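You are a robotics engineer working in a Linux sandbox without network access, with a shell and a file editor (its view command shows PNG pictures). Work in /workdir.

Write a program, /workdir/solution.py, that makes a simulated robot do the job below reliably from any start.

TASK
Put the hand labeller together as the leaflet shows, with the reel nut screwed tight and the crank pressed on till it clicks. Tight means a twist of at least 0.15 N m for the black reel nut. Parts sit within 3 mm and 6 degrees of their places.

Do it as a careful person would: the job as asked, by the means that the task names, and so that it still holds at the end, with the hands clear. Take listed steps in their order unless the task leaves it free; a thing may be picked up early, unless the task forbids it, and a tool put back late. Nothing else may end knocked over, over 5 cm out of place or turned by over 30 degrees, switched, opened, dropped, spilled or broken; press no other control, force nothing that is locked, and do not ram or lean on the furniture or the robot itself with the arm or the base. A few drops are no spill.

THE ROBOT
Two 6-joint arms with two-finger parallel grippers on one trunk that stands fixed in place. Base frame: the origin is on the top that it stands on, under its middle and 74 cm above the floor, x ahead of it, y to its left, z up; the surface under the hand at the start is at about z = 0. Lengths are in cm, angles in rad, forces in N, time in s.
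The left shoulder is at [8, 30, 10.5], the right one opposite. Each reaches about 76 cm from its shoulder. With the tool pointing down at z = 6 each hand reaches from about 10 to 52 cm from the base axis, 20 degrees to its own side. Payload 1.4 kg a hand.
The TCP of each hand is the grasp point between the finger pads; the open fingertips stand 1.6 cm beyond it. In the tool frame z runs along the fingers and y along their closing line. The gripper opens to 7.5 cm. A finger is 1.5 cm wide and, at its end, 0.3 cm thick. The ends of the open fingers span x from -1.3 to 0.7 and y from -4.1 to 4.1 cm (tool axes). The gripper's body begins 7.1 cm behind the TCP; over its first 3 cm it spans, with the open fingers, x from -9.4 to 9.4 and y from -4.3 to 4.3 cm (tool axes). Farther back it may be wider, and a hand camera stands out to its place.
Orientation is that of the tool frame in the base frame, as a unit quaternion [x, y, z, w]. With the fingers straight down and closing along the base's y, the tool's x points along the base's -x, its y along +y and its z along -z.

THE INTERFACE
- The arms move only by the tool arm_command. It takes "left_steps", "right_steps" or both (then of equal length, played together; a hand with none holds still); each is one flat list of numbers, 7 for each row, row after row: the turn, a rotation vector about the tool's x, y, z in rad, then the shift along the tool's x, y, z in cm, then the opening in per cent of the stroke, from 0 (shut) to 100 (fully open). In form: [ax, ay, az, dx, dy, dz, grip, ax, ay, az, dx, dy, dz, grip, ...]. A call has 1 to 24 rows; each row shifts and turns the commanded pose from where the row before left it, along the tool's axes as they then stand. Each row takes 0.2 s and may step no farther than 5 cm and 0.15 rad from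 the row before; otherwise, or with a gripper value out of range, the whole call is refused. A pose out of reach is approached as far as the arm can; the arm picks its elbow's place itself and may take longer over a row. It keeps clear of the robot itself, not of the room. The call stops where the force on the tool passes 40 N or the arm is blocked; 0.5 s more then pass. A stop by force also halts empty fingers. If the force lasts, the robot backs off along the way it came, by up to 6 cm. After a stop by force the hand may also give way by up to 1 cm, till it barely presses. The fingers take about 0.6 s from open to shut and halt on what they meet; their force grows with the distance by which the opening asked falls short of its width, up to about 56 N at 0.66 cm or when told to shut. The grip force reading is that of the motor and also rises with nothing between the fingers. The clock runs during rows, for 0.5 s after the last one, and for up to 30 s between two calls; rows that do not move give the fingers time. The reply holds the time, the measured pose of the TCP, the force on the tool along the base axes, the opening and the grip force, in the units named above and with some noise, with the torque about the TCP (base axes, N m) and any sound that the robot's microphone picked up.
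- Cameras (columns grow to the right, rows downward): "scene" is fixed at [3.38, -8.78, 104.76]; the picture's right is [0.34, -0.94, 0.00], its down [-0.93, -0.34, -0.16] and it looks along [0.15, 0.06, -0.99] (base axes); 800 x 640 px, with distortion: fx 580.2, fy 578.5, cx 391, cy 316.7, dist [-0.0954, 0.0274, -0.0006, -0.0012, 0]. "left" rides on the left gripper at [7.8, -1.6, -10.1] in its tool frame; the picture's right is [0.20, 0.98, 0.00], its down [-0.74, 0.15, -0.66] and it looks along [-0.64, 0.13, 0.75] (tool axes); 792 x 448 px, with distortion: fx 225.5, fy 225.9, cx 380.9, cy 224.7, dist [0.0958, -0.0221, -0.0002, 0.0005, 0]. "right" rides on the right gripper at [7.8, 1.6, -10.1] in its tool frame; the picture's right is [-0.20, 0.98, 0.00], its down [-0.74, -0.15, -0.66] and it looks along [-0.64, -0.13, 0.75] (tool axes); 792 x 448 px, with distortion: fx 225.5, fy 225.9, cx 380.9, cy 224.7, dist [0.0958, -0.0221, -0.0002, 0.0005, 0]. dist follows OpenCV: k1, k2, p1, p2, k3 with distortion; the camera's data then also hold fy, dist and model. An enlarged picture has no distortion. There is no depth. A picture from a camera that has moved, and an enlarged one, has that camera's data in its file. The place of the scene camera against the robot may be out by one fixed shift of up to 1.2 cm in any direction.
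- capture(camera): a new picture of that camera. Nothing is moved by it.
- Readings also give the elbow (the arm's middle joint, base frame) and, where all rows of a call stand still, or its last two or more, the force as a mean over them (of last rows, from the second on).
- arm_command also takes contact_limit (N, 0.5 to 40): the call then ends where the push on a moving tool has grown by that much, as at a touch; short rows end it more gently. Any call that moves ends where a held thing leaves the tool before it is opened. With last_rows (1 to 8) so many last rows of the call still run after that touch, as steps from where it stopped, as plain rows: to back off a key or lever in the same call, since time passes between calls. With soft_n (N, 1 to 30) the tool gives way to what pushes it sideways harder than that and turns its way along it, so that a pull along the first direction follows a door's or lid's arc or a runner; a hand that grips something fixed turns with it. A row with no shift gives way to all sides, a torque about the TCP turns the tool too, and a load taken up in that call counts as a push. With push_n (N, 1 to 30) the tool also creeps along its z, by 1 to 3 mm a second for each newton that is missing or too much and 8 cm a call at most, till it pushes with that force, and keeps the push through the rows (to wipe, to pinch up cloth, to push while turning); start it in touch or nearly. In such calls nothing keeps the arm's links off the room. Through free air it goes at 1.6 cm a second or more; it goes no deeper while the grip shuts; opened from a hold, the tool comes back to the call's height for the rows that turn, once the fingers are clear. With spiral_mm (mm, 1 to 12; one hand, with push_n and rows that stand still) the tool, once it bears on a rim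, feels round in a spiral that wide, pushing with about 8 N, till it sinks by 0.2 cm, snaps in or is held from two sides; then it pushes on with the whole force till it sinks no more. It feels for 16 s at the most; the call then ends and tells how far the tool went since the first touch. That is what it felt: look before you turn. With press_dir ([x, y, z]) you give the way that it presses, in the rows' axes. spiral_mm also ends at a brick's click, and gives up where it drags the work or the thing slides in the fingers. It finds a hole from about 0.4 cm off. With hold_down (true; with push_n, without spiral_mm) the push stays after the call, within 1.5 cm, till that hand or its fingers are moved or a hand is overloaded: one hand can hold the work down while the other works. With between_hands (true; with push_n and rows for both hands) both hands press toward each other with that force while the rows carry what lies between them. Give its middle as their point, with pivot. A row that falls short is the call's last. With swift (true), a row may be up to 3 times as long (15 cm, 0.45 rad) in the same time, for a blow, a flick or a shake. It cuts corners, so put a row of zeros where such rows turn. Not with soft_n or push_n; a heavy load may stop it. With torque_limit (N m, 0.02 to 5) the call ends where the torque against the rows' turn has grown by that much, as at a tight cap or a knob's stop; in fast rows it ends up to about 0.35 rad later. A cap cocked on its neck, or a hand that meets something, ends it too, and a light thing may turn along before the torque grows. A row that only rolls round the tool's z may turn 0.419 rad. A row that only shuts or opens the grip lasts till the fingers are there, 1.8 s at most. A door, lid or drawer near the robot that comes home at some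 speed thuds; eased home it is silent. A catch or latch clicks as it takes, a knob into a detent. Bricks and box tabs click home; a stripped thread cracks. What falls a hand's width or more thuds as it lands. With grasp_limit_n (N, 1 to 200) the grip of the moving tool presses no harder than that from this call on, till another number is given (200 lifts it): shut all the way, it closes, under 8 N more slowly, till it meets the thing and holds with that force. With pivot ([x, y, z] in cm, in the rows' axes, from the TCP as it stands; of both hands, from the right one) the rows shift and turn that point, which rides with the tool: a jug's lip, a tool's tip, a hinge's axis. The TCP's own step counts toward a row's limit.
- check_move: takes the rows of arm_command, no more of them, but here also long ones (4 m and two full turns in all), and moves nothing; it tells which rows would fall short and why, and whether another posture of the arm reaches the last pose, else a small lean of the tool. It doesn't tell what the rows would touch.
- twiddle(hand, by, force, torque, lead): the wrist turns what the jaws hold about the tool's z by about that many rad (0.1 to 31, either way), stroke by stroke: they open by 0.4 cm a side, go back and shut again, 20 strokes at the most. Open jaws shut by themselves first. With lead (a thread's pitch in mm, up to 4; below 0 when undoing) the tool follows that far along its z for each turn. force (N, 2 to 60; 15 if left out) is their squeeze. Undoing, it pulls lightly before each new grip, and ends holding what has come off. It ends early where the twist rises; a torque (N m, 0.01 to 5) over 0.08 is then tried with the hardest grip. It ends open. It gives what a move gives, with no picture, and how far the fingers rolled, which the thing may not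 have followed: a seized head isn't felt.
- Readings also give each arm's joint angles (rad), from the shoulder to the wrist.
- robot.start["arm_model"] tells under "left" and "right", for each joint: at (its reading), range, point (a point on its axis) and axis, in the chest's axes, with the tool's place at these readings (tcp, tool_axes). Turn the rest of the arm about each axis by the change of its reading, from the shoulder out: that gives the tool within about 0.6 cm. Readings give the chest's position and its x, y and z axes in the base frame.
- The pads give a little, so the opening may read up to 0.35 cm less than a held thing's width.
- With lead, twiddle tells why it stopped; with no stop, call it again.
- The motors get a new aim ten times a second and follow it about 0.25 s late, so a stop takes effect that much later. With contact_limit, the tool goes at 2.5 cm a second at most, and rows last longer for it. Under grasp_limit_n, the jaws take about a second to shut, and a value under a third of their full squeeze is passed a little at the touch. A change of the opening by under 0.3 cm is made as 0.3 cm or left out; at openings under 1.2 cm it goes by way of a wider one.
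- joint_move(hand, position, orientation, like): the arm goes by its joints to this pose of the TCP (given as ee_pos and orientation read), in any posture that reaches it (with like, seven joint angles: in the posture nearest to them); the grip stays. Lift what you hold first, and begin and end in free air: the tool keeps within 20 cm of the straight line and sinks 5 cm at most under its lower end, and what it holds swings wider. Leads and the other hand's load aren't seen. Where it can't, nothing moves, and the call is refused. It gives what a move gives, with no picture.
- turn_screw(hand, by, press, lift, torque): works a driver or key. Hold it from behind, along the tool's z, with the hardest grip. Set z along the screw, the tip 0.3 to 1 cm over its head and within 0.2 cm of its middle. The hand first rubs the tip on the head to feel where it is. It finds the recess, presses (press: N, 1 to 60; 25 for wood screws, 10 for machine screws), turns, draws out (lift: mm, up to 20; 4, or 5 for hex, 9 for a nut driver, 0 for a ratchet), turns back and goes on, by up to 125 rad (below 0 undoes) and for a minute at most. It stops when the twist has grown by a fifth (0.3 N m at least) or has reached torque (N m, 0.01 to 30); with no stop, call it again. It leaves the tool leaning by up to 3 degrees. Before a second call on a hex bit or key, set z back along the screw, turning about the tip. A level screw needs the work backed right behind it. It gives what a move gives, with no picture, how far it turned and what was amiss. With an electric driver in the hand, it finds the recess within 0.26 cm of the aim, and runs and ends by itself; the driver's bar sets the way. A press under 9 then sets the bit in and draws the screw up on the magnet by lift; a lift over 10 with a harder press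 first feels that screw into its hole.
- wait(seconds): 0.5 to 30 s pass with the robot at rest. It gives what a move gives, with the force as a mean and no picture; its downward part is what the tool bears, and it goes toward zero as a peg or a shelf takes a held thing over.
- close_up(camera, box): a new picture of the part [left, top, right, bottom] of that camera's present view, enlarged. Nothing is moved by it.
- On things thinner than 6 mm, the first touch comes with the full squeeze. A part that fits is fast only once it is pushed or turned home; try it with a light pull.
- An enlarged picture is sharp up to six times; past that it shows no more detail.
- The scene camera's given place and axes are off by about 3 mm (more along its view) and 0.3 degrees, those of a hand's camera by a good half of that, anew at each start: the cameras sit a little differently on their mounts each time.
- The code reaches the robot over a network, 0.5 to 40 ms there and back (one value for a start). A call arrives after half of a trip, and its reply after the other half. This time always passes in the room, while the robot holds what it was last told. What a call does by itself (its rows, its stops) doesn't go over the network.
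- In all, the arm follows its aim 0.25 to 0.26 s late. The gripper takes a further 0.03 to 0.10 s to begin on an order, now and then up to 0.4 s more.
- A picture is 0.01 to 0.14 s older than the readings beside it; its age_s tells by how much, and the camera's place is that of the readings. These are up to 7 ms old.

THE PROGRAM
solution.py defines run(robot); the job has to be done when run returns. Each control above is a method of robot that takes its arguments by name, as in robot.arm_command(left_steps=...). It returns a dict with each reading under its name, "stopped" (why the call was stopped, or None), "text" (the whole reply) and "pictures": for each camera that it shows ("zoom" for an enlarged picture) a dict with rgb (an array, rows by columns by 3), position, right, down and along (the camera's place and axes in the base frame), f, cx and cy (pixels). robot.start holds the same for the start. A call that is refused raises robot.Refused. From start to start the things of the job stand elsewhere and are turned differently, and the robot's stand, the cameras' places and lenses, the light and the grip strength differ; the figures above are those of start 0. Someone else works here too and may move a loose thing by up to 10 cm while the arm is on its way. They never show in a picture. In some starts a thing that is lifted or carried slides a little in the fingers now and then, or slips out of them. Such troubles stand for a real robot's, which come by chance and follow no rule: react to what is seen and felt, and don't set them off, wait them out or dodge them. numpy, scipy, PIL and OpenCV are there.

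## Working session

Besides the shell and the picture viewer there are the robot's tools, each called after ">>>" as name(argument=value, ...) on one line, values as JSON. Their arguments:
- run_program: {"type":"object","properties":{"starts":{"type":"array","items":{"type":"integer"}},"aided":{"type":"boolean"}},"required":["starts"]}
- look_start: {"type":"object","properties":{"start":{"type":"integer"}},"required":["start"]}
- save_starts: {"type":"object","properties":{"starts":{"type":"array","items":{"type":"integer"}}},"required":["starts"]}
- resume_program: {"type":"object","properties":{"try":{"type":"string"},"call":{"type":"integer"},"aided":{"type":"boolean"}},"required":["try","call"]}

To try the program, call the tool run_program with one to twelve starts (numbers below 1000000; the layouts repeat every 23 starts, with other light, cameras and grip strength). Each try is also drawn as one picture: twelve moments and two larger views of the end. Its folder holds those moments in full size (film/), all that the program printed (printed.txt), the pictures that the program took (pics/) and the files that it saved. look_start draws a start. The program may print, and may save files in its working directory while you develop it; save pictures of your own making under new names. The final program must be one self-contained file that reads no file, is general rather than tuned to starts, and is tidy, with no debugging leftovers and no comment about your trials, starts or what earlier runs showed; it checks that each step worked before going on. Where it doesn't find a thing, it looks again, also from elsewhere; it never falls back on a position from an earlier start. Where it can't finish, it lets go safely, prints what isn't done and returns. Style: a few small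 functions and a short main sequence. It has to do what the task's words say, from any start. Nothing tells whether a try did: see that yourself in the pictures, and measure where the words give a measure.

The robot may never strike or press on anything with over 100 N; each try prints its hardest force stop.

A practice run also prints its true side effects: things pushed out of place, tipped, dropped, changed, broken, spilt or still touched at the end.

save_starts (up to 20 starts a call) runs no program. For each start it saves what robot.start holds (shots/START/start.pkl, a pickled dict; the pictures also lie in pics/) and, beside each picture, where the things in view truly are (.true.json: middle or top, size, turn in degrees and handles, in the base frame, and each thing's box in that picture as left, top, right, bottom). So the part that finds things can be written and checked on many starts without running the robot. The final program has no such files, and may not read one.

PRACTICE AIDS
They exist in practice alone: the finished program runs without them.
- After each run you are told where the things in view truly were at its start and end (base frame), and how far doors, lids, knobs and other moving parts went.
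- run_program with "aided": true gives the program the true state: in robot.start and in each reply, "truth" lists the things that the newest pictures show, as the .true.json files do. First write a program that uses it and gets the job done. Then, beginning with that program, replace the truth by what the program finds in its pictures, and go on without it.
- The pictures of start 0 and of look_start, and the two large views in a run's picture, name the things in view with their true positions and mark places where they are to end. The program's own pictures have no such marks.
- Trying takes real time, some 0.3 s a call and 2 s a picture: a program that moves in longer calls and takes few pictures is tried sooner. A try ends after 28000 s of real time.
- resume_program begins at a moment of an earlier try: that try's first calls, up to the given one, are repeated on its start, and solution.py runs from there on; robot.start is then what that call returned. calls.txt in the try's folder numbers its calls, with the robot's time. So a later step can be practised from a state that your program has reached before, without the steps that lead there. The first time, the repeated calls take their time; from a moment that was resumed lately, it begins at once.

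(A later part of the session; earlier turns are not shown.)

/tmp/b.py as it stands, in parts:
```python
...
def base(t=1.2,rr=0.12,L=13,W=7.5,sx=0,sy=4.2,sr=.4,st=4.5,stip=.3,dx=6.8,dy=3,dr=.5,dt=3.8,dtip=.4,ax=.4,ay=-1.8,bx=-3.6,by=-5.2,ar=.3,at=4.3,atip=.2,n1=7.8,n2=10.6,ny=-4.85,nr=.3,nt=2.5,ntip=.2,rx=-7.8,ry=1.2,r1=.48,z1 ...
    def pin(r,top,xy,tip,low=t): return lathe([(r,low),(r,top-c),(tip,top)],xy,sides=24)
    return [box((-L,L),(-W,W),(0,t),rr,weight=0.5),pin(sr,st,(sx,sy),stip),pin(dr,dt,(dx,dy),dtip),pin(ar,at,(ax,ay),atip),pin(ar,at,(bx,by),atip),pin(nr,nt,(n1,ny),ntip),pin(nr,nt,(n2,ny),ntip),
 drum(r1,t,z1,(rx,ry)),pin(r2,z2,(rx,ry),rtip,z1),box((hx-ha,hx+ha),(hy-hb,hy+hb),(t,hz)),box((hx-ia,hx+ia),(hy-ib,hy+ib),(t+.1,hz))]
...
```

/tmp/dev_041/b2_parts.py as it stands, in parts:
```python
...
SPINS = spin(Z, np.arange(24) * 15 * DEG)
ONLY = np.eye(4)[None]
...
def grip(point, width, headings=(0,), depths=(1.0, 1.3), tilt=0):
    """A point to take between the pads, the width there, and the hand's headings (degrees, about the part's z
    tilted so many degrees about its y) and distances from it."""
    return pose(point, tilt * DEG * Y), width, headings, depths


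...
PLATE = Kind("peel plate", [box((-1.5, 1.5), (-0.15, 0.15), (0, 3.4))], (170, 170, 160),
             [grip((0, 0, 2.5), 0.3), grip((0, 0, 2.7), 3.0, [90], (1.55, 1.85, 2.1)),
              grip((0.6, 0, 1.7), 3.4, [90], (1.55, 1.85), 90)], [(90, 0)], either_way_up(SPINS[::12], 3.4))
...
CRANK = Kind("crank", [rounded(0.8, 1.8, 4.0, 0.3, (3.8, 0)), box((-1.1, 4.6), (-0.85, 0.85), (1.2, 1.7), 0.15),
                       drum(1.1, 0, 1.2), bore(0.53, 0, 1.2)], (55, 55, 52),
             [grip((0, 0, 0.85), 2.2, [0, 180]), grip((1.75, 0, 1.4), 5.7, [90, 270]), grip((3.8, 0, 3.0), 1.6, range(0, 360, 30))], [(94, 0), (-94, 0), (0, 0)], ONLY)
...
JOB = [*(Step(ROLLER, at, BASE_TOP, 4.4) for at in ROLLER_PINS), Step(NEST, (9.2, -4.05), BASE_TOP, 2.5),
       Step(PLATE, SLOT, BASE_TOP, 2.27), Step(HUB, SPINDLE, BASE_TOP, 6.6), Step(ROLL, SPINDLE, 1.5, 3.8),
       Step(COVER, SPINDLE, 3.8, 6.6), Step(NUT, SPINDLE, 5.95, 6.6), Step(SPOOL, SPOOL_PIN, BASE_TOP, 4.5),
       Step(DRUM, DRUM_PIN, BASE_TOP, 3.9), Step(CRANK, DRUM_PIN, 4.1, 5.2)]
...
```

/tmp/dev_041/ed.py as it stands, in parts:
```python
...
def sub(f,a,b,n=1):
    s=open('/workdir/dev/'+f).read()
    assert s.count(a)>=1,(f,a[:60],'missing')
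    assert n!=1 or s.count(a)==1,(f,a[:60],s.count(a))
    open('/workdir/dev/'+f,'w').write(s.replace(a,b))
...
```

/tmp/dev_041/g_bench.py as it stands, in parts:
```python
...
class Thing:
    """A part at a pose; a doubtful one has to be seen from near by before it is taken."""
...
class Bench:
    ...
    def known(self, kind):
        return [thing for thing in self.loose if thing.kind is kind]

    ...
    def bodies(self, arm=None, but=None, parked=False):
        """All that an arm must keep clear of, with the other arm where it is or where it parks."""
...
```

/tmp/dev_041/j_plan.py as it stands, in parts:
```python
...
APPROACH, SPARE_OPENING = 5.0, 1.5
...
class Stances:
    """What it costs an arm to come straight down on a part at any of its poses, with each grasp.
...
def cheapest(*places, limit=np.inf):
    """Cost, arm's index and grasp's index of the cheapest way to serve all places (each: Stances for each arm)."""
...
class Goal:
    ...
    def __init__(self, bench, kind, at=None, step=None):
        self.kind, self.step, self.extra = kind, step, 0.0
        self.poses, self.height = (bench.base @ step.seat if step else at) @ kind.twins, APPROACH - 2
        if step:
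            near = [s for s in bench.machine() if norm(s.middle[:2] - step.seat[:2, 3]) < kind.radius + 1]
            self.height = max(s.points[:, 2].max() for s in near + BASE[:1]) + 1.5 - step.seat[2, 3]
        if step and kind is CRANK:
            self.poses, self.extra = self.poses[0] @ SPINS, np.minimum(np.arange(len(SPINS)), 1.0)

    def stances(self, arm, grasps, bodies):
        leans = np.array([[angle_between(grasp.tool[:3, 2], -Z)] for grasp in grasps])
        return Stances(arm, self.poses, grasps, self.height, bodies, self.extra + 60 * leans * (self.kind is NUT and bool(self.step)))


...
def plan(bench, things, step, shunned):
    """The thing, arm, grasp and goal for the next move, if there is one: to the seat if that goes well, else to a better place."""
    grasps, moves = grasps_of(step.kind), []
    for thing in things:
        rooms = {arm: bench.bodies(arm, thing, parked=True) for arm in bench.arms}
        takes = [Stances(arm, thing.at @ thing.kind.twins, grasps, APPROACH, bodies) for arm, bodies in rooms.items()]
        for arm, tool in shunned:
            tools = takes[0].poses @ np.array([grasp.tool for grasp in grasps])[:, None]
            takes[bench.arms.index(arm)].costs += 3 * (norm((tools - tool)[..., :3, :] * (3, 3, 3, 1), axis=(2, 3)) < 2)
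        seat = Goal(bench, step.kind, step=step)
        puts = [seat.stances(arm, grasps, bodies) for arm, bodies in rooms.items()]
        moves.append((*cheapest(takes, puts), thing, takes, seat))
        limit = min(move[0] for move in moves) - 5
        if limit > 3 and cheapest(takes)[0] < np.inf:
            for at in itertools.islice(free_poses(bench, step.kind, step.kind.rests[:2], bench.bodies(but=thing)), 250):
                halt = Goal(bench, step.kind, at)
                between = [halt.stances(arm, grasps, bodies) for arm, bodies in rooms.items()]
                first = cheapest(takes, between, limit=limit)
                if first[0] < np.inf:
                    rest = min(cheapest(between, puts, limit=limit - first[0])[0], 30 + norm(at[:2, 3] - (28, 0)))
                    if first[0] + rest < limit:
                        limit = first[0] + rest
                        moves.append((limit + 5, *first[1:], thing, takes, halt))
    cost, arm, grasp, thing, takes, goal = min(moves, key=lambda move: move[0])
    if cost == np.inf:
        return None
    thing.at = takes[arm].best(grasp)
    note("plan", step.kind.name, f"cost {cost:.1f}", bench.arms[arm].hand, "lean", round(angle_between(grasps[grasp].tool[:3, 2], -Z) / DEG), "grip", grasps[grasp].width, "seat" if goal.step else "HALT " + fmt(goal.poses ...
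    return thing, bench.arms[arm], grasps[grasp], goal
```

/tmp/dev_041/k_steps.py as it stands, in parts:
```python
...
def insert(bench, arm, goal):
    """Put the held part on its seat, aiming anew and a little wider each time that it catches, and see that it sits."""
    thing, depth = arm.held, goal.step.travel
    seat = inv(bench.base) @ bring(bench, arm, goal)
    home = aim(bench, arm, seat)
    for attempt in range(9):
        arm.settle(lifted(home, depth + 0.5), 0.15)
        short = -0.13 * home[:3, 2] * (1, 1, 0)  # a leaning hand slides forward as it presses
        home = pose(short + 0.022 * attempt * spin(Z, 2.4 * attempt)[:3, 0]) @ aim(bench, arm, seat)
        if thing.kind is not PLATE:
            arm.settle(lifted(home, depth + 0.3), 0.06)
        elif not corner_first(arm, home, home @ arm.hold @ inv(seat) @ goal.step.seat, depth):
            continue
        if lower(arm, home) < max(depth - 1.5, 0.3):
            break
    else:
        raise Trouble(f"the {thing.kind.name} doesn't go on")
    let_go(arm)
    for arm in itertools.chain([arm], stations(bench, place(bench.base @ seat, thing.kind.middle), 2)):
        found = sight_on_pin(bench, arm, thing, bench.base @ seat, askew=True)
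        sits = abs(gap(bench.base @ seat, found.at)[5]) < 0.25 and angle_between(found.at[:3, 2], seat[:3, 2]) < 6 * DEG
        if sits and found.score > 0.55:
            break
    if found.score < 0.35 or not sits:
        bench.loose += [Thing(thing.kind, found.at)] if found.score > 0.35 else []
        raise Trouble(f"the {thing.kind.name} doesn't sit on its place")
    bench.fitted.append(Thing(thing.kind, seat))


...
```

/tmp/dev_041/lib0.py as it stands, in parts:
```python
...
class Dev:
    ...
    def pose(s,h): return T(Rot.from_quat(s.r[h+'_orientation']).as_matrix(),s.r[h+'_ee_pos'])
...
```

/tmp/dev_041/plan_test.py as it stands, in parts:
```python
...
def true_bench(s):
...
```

```bash
cd /workdir; cat dev/ed.py; python3 - <<'E'
exec(open('dev/ed.py').read())
sub('b2_parts.py','''             [grip((0, 0, 2.5), 0.3), grip((0, 0, 2.7), 3.0, [90], (1.55, 1.85, 2.1)),''','''             [grip((0, 0, 2.5), 0.3, [0, 180]), grip((0, 0, 2.7), 3.0, [90, 270], (1.55, 1.85, 2.1)),''')
sub('j_plan.py','''            self.poses, self.extra = self.poses[0] @ SPINS, np.minimum(np.arange(len(SPINS)), 1.0)
''','''            self.poses, self.extra = self.poses[0] @ SPINS, 1.0 * (np.arange(len(SPINS)) > 0)
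        if step and kind is PLATE:
            self.extra = 6.0 * (np.arange(len(self.poses)) > 0)
''')
sub('j_plan.py','''        takes = [Stances(arm, thing.at @ thing.kind.twins, grasps, APPROACH, bodies) for arm, bodies in rooms.items()]
''','''        twins = ONLY if thing.kind is PLATE and thing.at[2, 2] > 0.9 else thing.kind.twins  # the plate keeps its front
        takes = [Stances(arm, thing.at @ twins, grasps, APPROACH, bodies) for arm, bodies in rooms.items()]
''')
sub('k_steps.py','''max(depth - 1.5, 0.3):''','''max(depth - 1.5, 0.55 if thing.kind is CRANK else 0.3):''')
E
cat dev/plan_test.py; grep -n "DO" dev/*.py | head
```

```text
import sys
def sub(f,a,b,n=1):
    s=open('/workdir/dev/'+f).read()
    assert s.count(a)>=1,(f,a[:60],'missing')
    assert n!=1 or s.count(a)==1,(f,a[:60],s.count(a))
    open('/workdir/dev/'+f,'w').write(s.replace(a,b))
def func(f,name,new):
    """replace a top-level def (or method when name has leading spaces)"""
    import re
    s=open('/workdir/dev/'+f).read(); ind=len(name)-len(name.lstrip())
    m=re.search(r'^'+' '*ind+r'(def|class) '+name.strip()+r'\b',s,re.M); assert m,(f,name)
    e=re.search(r'\n+(?=^ {0,%d}\S)'%ind,s[m.end():],re.M)
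    end=m.end()+e.start() if e else len(s.rstrip('\n'))
    new=new.strip('\n')
    if new: s=s[:m.start()]+new+s[end:]
    else: s=s[:m.start()].rstrip('\n')+s[end:]
    open('/workdir/dev/'+f,'w').write(s)
exec(open('/workdir/dev/ba.py').read())
KIND={k.name.split()[-1]:k for k in SEARCH_ORDER}
def true_bench(s):
    class R: start=ld(f'shots/{s}/start.pkl')
    b=Bench(R); T=truth_of(s); tb=[t for t in T if t['name']=='labeller base'][0]; b.base=truthpose(tb)
    t=[t for t in T if 'board' in t['name']][0]; b.board=levelled(truthpose(t),0)
    l=[t for t in T if 'leaflet' in t['name']][0]; b.furniture=BOARD+SURROUNDINGS+moved(LEAFLET,inv(b.board)@pose((*l['centre'][:2],0),(0,0,l['yaw']*DEG)))
    b.asked=[]; R.check_move=lambda **k:b.asked.append(1) or {'text':''}
    for t in T:
        k=KIND.get(t['name'].split()[-1])
        if not k or 'tape' in t['name'] or any(x.kind is k and norm(x.middle[:2]-t['centre'][:2])<1 for x in b.loose): continue
        rest=k.rests[0] if t['tilt']<45 and k is not CRANK else k.rests[1] if k is not CRANK else k.rests[2] if t['tilt']<45 else k.rests[s%2]
        if k is PLATE: rest=np.eye(4)
        at=pose((*t['centre'][:2],0),(0,0,t['yaw']*DEG))@rest; at[2,3]+=max(b.ground(p) for p in place(at,k.points)); b.loose.append(Thing(k,at))
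    for arm in b.arms: arm.motors=np.array([0.1*SIDE[arm.hand],-.7,1.7,.2,0,0])
    return b
if __name__=='__main__':
  for s in map(int,sys.argv[1:]):
    b=true_bench(s); line=[]
    for step in JOB:
        for n in range(3):
            out=[]; note=lambda *a: out.append(a); t0=time.time()
            try: thing,arm,g,goal=plan(b,[t for t in b.loose if t.kind is step.kind],step,[])
            except (Trouble,ValueError) as e: line.append(f'{step.kind.name} FAIL'); break
            a=out[0]; line.append(f"{a[1].split()[-1]} {a[2][5:]}{a[3][0]} {a[5]}/{a[-1]}"+(' HALT'+str(goal.poses[0][:2,3].round()) if not goal.step else '')+(f' {time.time()-t0:.0f}s' if time.time()-t0>2 else ''))
            if goal.step: b.loose.remove(thing); b.fitted.append(Thing(step.kind,step.seat)); break
            thing.at=goal.poses[0]
    print(s,len(b.asked),' | '.join(line))
dev/a_geometry.py:19:RANDOM = np.random.default_rng(1)
dev/d_vision.py:192:    steps = np.vstack([np.zeros(6), 0.7 * RANDOM.multivariate_normal(np.zeros(6), cov, jitters)])
dev/dbg.py:91:DO=[]; OFFSET=np.zeros(3)
dev/f_arm.py:17:    DOUBT = np.r_[np.array([0.5, 0.6, 0.7, 2.4, 2.0, 2.2, 0.02, 0.04, 0.2, 0.4, 0.4, 0.3]) * DEG, 0.2, 0.2, 0.2,
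dev/g_bench.py:24:    BASE_DOUBT = np.array([0.015, 1.0, 1.0])
dev/g_bench.py:32:        self.cov = np.diag(np.r_[self.BASE_DOUBT, Kinematics.DOUBT, Kinematics.DOUBT] ** 2)
dev/g_bench.py:127:        self.cov[:3, :3] = np.diag(self.BASE_DOUBT ** 2)
dev/h_travel.py:45:            way.insert(2, np.clip((way[1] + way[2]) / 2 + RANDOM.normal(0, 0.2 + attempt / 150, 6), LOWEST + 0.3, HIGHEST - 0.3))
dev/h_travel.py:80:    q = RANDOM.uniform((-1.7, -0.6, 0.6, -0.2, -0.6, -1.5), (1.7, 1.3, 2.8, 1.35, 0.6, 1.5), (30000, 6))
dev/j_plan.py:32:                  lean / 4 + RANDOM.uniform()) for heading in np.arange(24) * 15 * DEG for lean in leans]
```

```bash
cd /workdir; cat > /tmp/pt.py <<'E'
import sys
__name__='x'
exec(open('/workdir/dev/plan_test.py').read())
for s in range(12):
  for dy in (0,-6,6):
    b=true_bench(s)
    sh=pose((0,dy,0)); b.base=sh@b.base; b.board=sh@b.board
    for t in b.loose: t.at=sh@t.at
    for step in JOB[:3]:
        t=b.known(step.kind)[0]; b.loose.remove(t); b.fitted.append(Thing(step.kind,step.seat))
    out=[]; note=lambda *a: out.append(a); t0=time.time()
    r=plan(b,b.known(PLATE),JOB[3],[])
    thing,arm,g,goal=r
    st=goal.stances(arm,[g],b.bodies(arm,thing,parked=True)); cheapest([st])
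    print(s,dy,b.base[:2,3].round(),*out[0][2:],'twin',st.costs[0].argmin(),st.costs[0].round(1),f'{time.time()-t0:.1f}s')
E
python3 /tmp/pt.py
```

```text
0 0 [29.  4.] cost 1.7 right lean 20 grip 0.3 seat tilt 20 twin 0 [0.4 inf inf inf] 0.1s
0 -6 [29. -2.] cost 1.5 right lean 10 grip 0.3 seat tilt 10 twin 0 [0.4 inf inf inf] 0.1s
0 6 [29. 10.] cost 1.6 left lean 10 grip 0.3 seat tilt 10 twin 0 [0.4 inf inf inf] 0.1s
1 0 [33. -9.] cost 1.7 right lean 10 grip 0.3 seat tilt 10 twin 0 [0.4 inf inf inf] 0.1s
1 -6 [ 33. -15.] cost 1.6 right lean 0 grip 0.3 seat tilt 0 twin 0 [0.5 7.2 inf inf] 0.1s
1 6 [33. -3.] cost 1.9 right lean 20 grip 0.3 seat tilt 20 twin 0 [0.4 inf inf inf] 0.1s
2 0 [33. -2.] cost 1.9 right lean 20 grip 0.3 seat tilt 20 twin 0 [0.4 inf inf inf] 0.1s
2 -6 [33. -8.] cost 1.8 right lean 10 grip 0.3 seat tilt 10 twin 0 [0.4 inf inf inf] 0.1s
2 6 [33.  4.] cost 2.2 right lean 20 grip 0.3 seat tilt 20 twin 0 [0.4 inf inf inf] 0.1s
3 0 [33. -2.] cost 1.9 right lean 20 grip 0.3 seat tilt 20 twin 0 [0.4 inf inf inf] 0.1s
3 -6 [33. -8.] cost 1.8 right lean 10 grip 0.3 seat tilt 10 twin 0 [0.4 inf inf inf] 0.1s
3 6 [33.  4.] cost 2.2 right lean 20 grip 0.3 seat tilt 20 twin 0 [0.4 inf inf inf] 0.1s
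4 0 [ 33. -10.] cost 1.7 right lean 10 grip 0.3 seat tilt 10 twin 0 [0.4 inf inf inf] 0.1s
4 -6 [ 33. -16.] cost 1.6 right lean 0 grip 0.3 seat tilt 0 twin 0 [0.5 7.  inf inf] 0.1s
4 6 [33. -4.] cost 1.9 right lean 20 grip 0.3 seat tilt 20 twin 0 [0.4 inf inf inf] 0.1s
5 0 [33.  8.] cost 2.2 left lean 20 grip 0.3 seat tilt 20 twin 0 [0.4 inf inf inf] 0.1s
5 -6 [33.  2.] cost 2.0 right lean 20 grip 0.3 seat tilt 20 twin 0 [0.4 inf inf inf] 0.1s
5 6 [33. 14.] cost 1.9 left lean 20 grip 0.3 seat tilt 20 twin 0 [0.5 inf inf inf] 0.1s
6 0 [33.  8.] cost 2.2 left lean 20 grip 0.3 seat tilt 20 twin 0 [0.4 inf inf inf] 0.1s
6 -6 [33.  2.] cost 2.0 right lean 20 grip 0.3 seat tilt 20 twin 0 [0.4 inf inf inf] 0.1s
6 6 [33. 14.] cost 1.9 left lean 20 grip 0.3 seat tilt 20 twin 0 [0.5 inf inf inf] 0.1s
7 0 [28.  8.] cost 1.7 left lean 20 grip 0.3 seat tilt 20 twin 0 [0.4 inf inf inf] 0.1s
7 -6 [28.  2.] cost 1.6 right lean 10 grip 0.3 seat tilt 10 twin 0 [0.4 inf inf inf] 0.0s
7 6 [28. 14.] cost 1.4 left lean 10 grip 0.3 seat tilt 10 twin 0 [0.4 inf inf inf] 0.0s
8 0 [ 33. -12.] cost 1.7 right lean 10 grip 0.3 seat tilt 10 twin 0 [0.4 inf inf inf] 0.0s
8 -6 [ 33. -18.] cost 1.5 right lean 0 grip 0.3 seat tilt 0 twin 0 [0.5 6.8 inf inf] 0.1s
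8 6 [33. -6.] cost 1.8 right lean 10 grip 0.3 seat tilt 10 twin 0 [0.4 inf inf inf] 0.1s
9 0 [28. 13.] cost 1.4 left lean 10 grip 0.3 seat tilt 10 twin 0 [0.4 inf inf inf] 0.1s
9 -6 [28.  7.] cost 1.7 left lean 20 grip 0.3 seat tilt 20 twin 0 [0.4 inf inf inf] 0.1s
9 6 [28. 19.] cost 1.4 left lean 0 grip 0.3 seat tilt 0 twin 0 [0.4 inf inf inf] 0.1s
10 0 [ 33. -10.] cost 1.7 right lean 10 grip 0.3 seat tilt 10 twin 0 [0.4 inf inf inf] 0.1s
10 -6 [ 33. -16.] cost 1.6 right lean 0 grip 0.3 seat tilt 0 twin 0 [0.5 7.  inf inf] 0.0s
10 6 [33. -4.] cost 1.9 right lean 20 grip 0.3 seat tilt 20 twin 0 [0.4 inf inf inf] 0.1s
11 0 [35.  3.] cost 3.2 left lean 38 grip 0.3 seat tilt 38 twin 0 [0.7 inf inf inf] 0.1s
11 -6 [35. -3.] cost 2.3 right lean 0 grip 0.3 seat tilt 0 twin 0 [1.1 inf inf inf] 0.1s
11 6 [35.  9.] cost 2.4 left lean 30 grip 0.3 seat tilt 30 twin 0 [0.5 inf inf inf] 0.1s
```

```bash
cd /workdir; cat dev/build.py; python3 dev/build.py final; awk 'length>120' solution.py | wc -l; awk 'length>130' solution.py | wc -l; awk 'length>120 {print length": "$0}' solution.py | sort -rn | head -90 | cut -c1-190; grep -n "DEV\|note(\|picture(" solution.py
```

```text
import glob,sys,re
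fs=sorted(glob.glob('/workdir/dev/[a-z]_*.py')+glob.glob('/workdir/dev/[a-z][0-9]_*.py'),key=lambda f:f.split('/')[-1].split('_')[0])
src=''.join(open(f).read() for f in fs)
if sys.argv[1]=='dev': src+='\n\n'+open('/workdir/dev/dbg.py').read()+''.join(a+'\n' for a in sys.argv[2:])
else: src=''.join(l for l in src.splitlines(True) if not l.rstrip().endswith('# DEV'))
open('/workdir/solution.py','w').write(src); compile(src,'solution.py','exec'); print(len(src.splitlines()),'lines')
1859 lines
48
11
167:              [grip((0, 0, 0.85), 2.2, [0, 180]), grip((1.75, 0, 1.4), 5.7, [90, 270]), grip((3.8, 0, 3.0), 1.6, range(0, 360, 30))], [(94, 0), (-94, 0), (0, 0)], ONLY)
146:         found = best_fit([view], self.machine(), guess @ SPINS[::12], spread((0.003, 0.003, 0.05), (1, 1, 0.02)), (1.5, 0.7, 0.4, 0.2), jitters=4)
136:     views = [view.behind(hiding + [(other.kind.shape, other.at, 0.3) for other in bench.loose if other is not thing]) for view in views]
134:         return Stances(arm, self.poses, grasps, self.height, bodies, self.extra + 60 * leans * (self.kind is NUT and bool(self.step)))
132:     rough = [(fit(views, shape, prior, cov, reaches[:1], nudge(prior, step), spacing), prior) for prior in priors for step in steps]
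132:     known = bench.loose + [Thing(thing.kind, bench.base @ thing.at) for thing in bench.fitted if not thorough or thing.kind is kind]
131:     return np.clip(arm.model.solve(tool)[0], np.minimum(q, LOWEST + (0.1, 0.1, 0.55, 0.1, 0.1, 0.1)), np.maximum(q, HIGHEST - 0.1))
131:     """The thing, arm, grasp and goal for the next move, if there is one: to the seat if that goes well, else to a better place."""
131:             torques[..., joint] += np.sum(np.cross(lever, -0.0981 * mass * Z) * (frames[joint][..., :3, :3] @ LINKS[joint][1]), -1)
131:             self.offsets = self.stride * (self.STEPS[1:-1] + 0.5 * (before - after) / np.minimum(before - 2 * here + after, -1e-6))
131:                 runs.append((cost, arm, grasp, angles[start], angles[start + count - 1], stances.q[0, index, start:start + count]))
130:                    for along, height, tilt in ((0.1, -0.5, 15), (0.4, -0.35, 10), (0.4, -0.3, 3), (0.35, -0.4, 0), (0, -0.55, 0))]
129:             way.insert(2, np.clip((way[1] + way[2]) / 2 + RANDOM.normal(0, 0.2 + attempt / 150, 6), LOWEST + 0.3, HIGHEST - 0.3))
128:         crowding = 2 * np.sum(np.maximum(0.6 - np.array(room), 0) ** 2) + 100 * max(0, 0.08 - min(room)) + 2 * max(0, 1.5 - own)
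127:     taken += [(thing.middle, 1.5) for thing in bench.mistaken if thing.kind is kind and bench.failures(kind, thing.middle) > 1]
127:     return Solid((balls[:, None, :3] + balls[:, None, 3:] * np.vstack([corners[[0, 3, 5, 6]], around(0, 1.1)])).reshape(-1, 3))
127:     """A fitted pose with its covariance; score is the share of the contour that lies on edges, merit grows with its length."""
127:         rating = found.score * min(1.0, 0.5 + chart.agreement(kind, found.at)) * np.clip(found.merit / (4 * kind.radius), 0, 1)
127:         path, margin = self.model.solve(np.array([nudge(start, share * gap(start, goal)) for share in np.linspace(0.2, 1, 5)]))
127:         leaflet = best_fit([view], LEAFLET, guesses, spread((0.003, 0.003, 0.03), (0.5, 2, 0.05)), (2, 1, 0.6, 0.4), jitters=4)
126:     taken += [(place(bench.board @ PLATE_STAND, (0, 0, 1)), 2.3)] if kind is PLATE else [(place(bench.base, (*SLOT, 2)), 2.6)]
126:     return max((fit(views, shape, prior, cov, reaches[1:], first.at) for first, prior in rough[:keep]), key=lambda f: f.merit)
126:     if views and not measure(bench, views, thing, thing.at, kind.rests + kind.tumbles, 0.25, 0.53 if kind is PLATE else 0.35):
126:         inside = [np.any([solid.distance(grid) < 0 for solid in shape if solid.inner == inner], 0) for inner in (False, True)]
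126:         """Fit the base in views from the hand's present pose, learn from it, and give the base's pose in the tool's frame."""
125:     return [g for g in grasps if gaps(carried(g.tool, hand_balls(g.width + 0.4, 1)), [(kind.shape, np.eye(4))]).min() > 0.05]
125:         pixels = flat * (1 + lens["dist"][0] * square + lens["dist"][1] * square ** 2) * lens["f"] + (lens["cx"], lens["cy"])
124: DRUM = Kind("black drum", [drum(2.2, 0.1, 2.7), drum(1.2, 0, 2.8), lathe([(0.5, 2.8), (0.5, 3.65), (0.38, 4.0)], sides=20)],
124:     near = np.vstack([around(place(at, kind.middle), kind.radius + 0.5) for at in (arm.tool @ arm.hold, bench.base @ seat)])
124:              *(prism([(0, -0.05), (0, 0.2), (1.2 * s, 1.45), (2.2 * s, 1.45), (2.2 * s, -0.05)], 0, 1.6) for s in (-1, 1))],
123:     strength = view.edge_strength(match.pixels[:, None] + shifts, match.normals, int(np.clip(np.log2(stride) - 0.5, 0, 4)))
123:     """Grip a loose part, guided by the hand's camera, and lift it; False if it turns out to lie otherwise than planned."""
123:     """Arm, grasp, and first and last angle of the longest run of angles through which a part can be turned about its z."""
123:         self.mount = self.given_mount = inv(link_poses(hand, self.motors)[-1]) @ camera_pose(robot.start["pictures"][hand])
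123:         found = best_fit([view], kind.shape, [at], cov, np.geomspace(reach, 0.07, 4), jitters=int(18 * doubt ** 2 / reach))
123:         ends = [[Stances(arm, pose(at)[None], grasps, APPROACH, bench.bodies(arm, but, parked=True)) for arm in bench.arms]
122:     return np.array(list(itertools.accumulate(np.diff(angles), lambda s, d: np.clip(s + d / play, -1, 1), initial=slack)))
122:     return merits.max(), pose(view.on_level(view.project(at[:3, 3]) + shifts[merits.argmax()], at[2, 3]) - at[:3, 3]) @ at
122:         self.foot[:3, 3] = (link_poses(hand, self.HOME)[-1] - self.tool(self.joints(self.HOME, 0)))[:3, 3] + errors[12:15]
122:         arm, grasp, _, reached = widest_turn(bench, CRANK, at, np.linspace(0, left, 2 + int(abs(left) / (15 * DEG))), [0])
122:             yield from (Thing(kind, at, True) for at in (bench.base @ pose((*SLOT, BASE_TOP)), bench.board @ PLATE_STAND))
121:     pad = [(x, y, z) for x, z in ((-0.57, 1.58), (0.52, 1.58), (1.1, -5.8), (-5.4, -5.8), (-1.96, 0)) for y in (0, 0.12)]
121:     balls += [(-4.4, 0, -12, 3.4), (-8.3, 0, -11.8, 2.4), (1.5, -0.6 * side, -12.3, 1.2), (4.8, -1.1 * side, -11.6, 1.2)]
121:     """Park the arms in so many ways, each showing the scene camera most of what it has seen least; pauses after each."""
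121:         tinted = np.where(self.shown, np.clip(tinted - np.median(tinted[self.shown]), -0.25, 0.25), 0).astype(np.float32)
121:         return BASE + [solid for thing in self.fitted if thing is not but for solid in moved(thing.kind.shape, thing.at)]
121:         fits.append(best_fit([view], kind.shape, [at for _, at in slid], spread(0.2, 0.45), (0.7, 0.4, 0.25, 0.15, 0.12),
121:                    for turn, shift in (((0.01, 0.015, 0.015), (0.05, 0.03, 0.08)), ((0.04, 0.2, 0.1), (0.4, 0.04, 0.4))))
```

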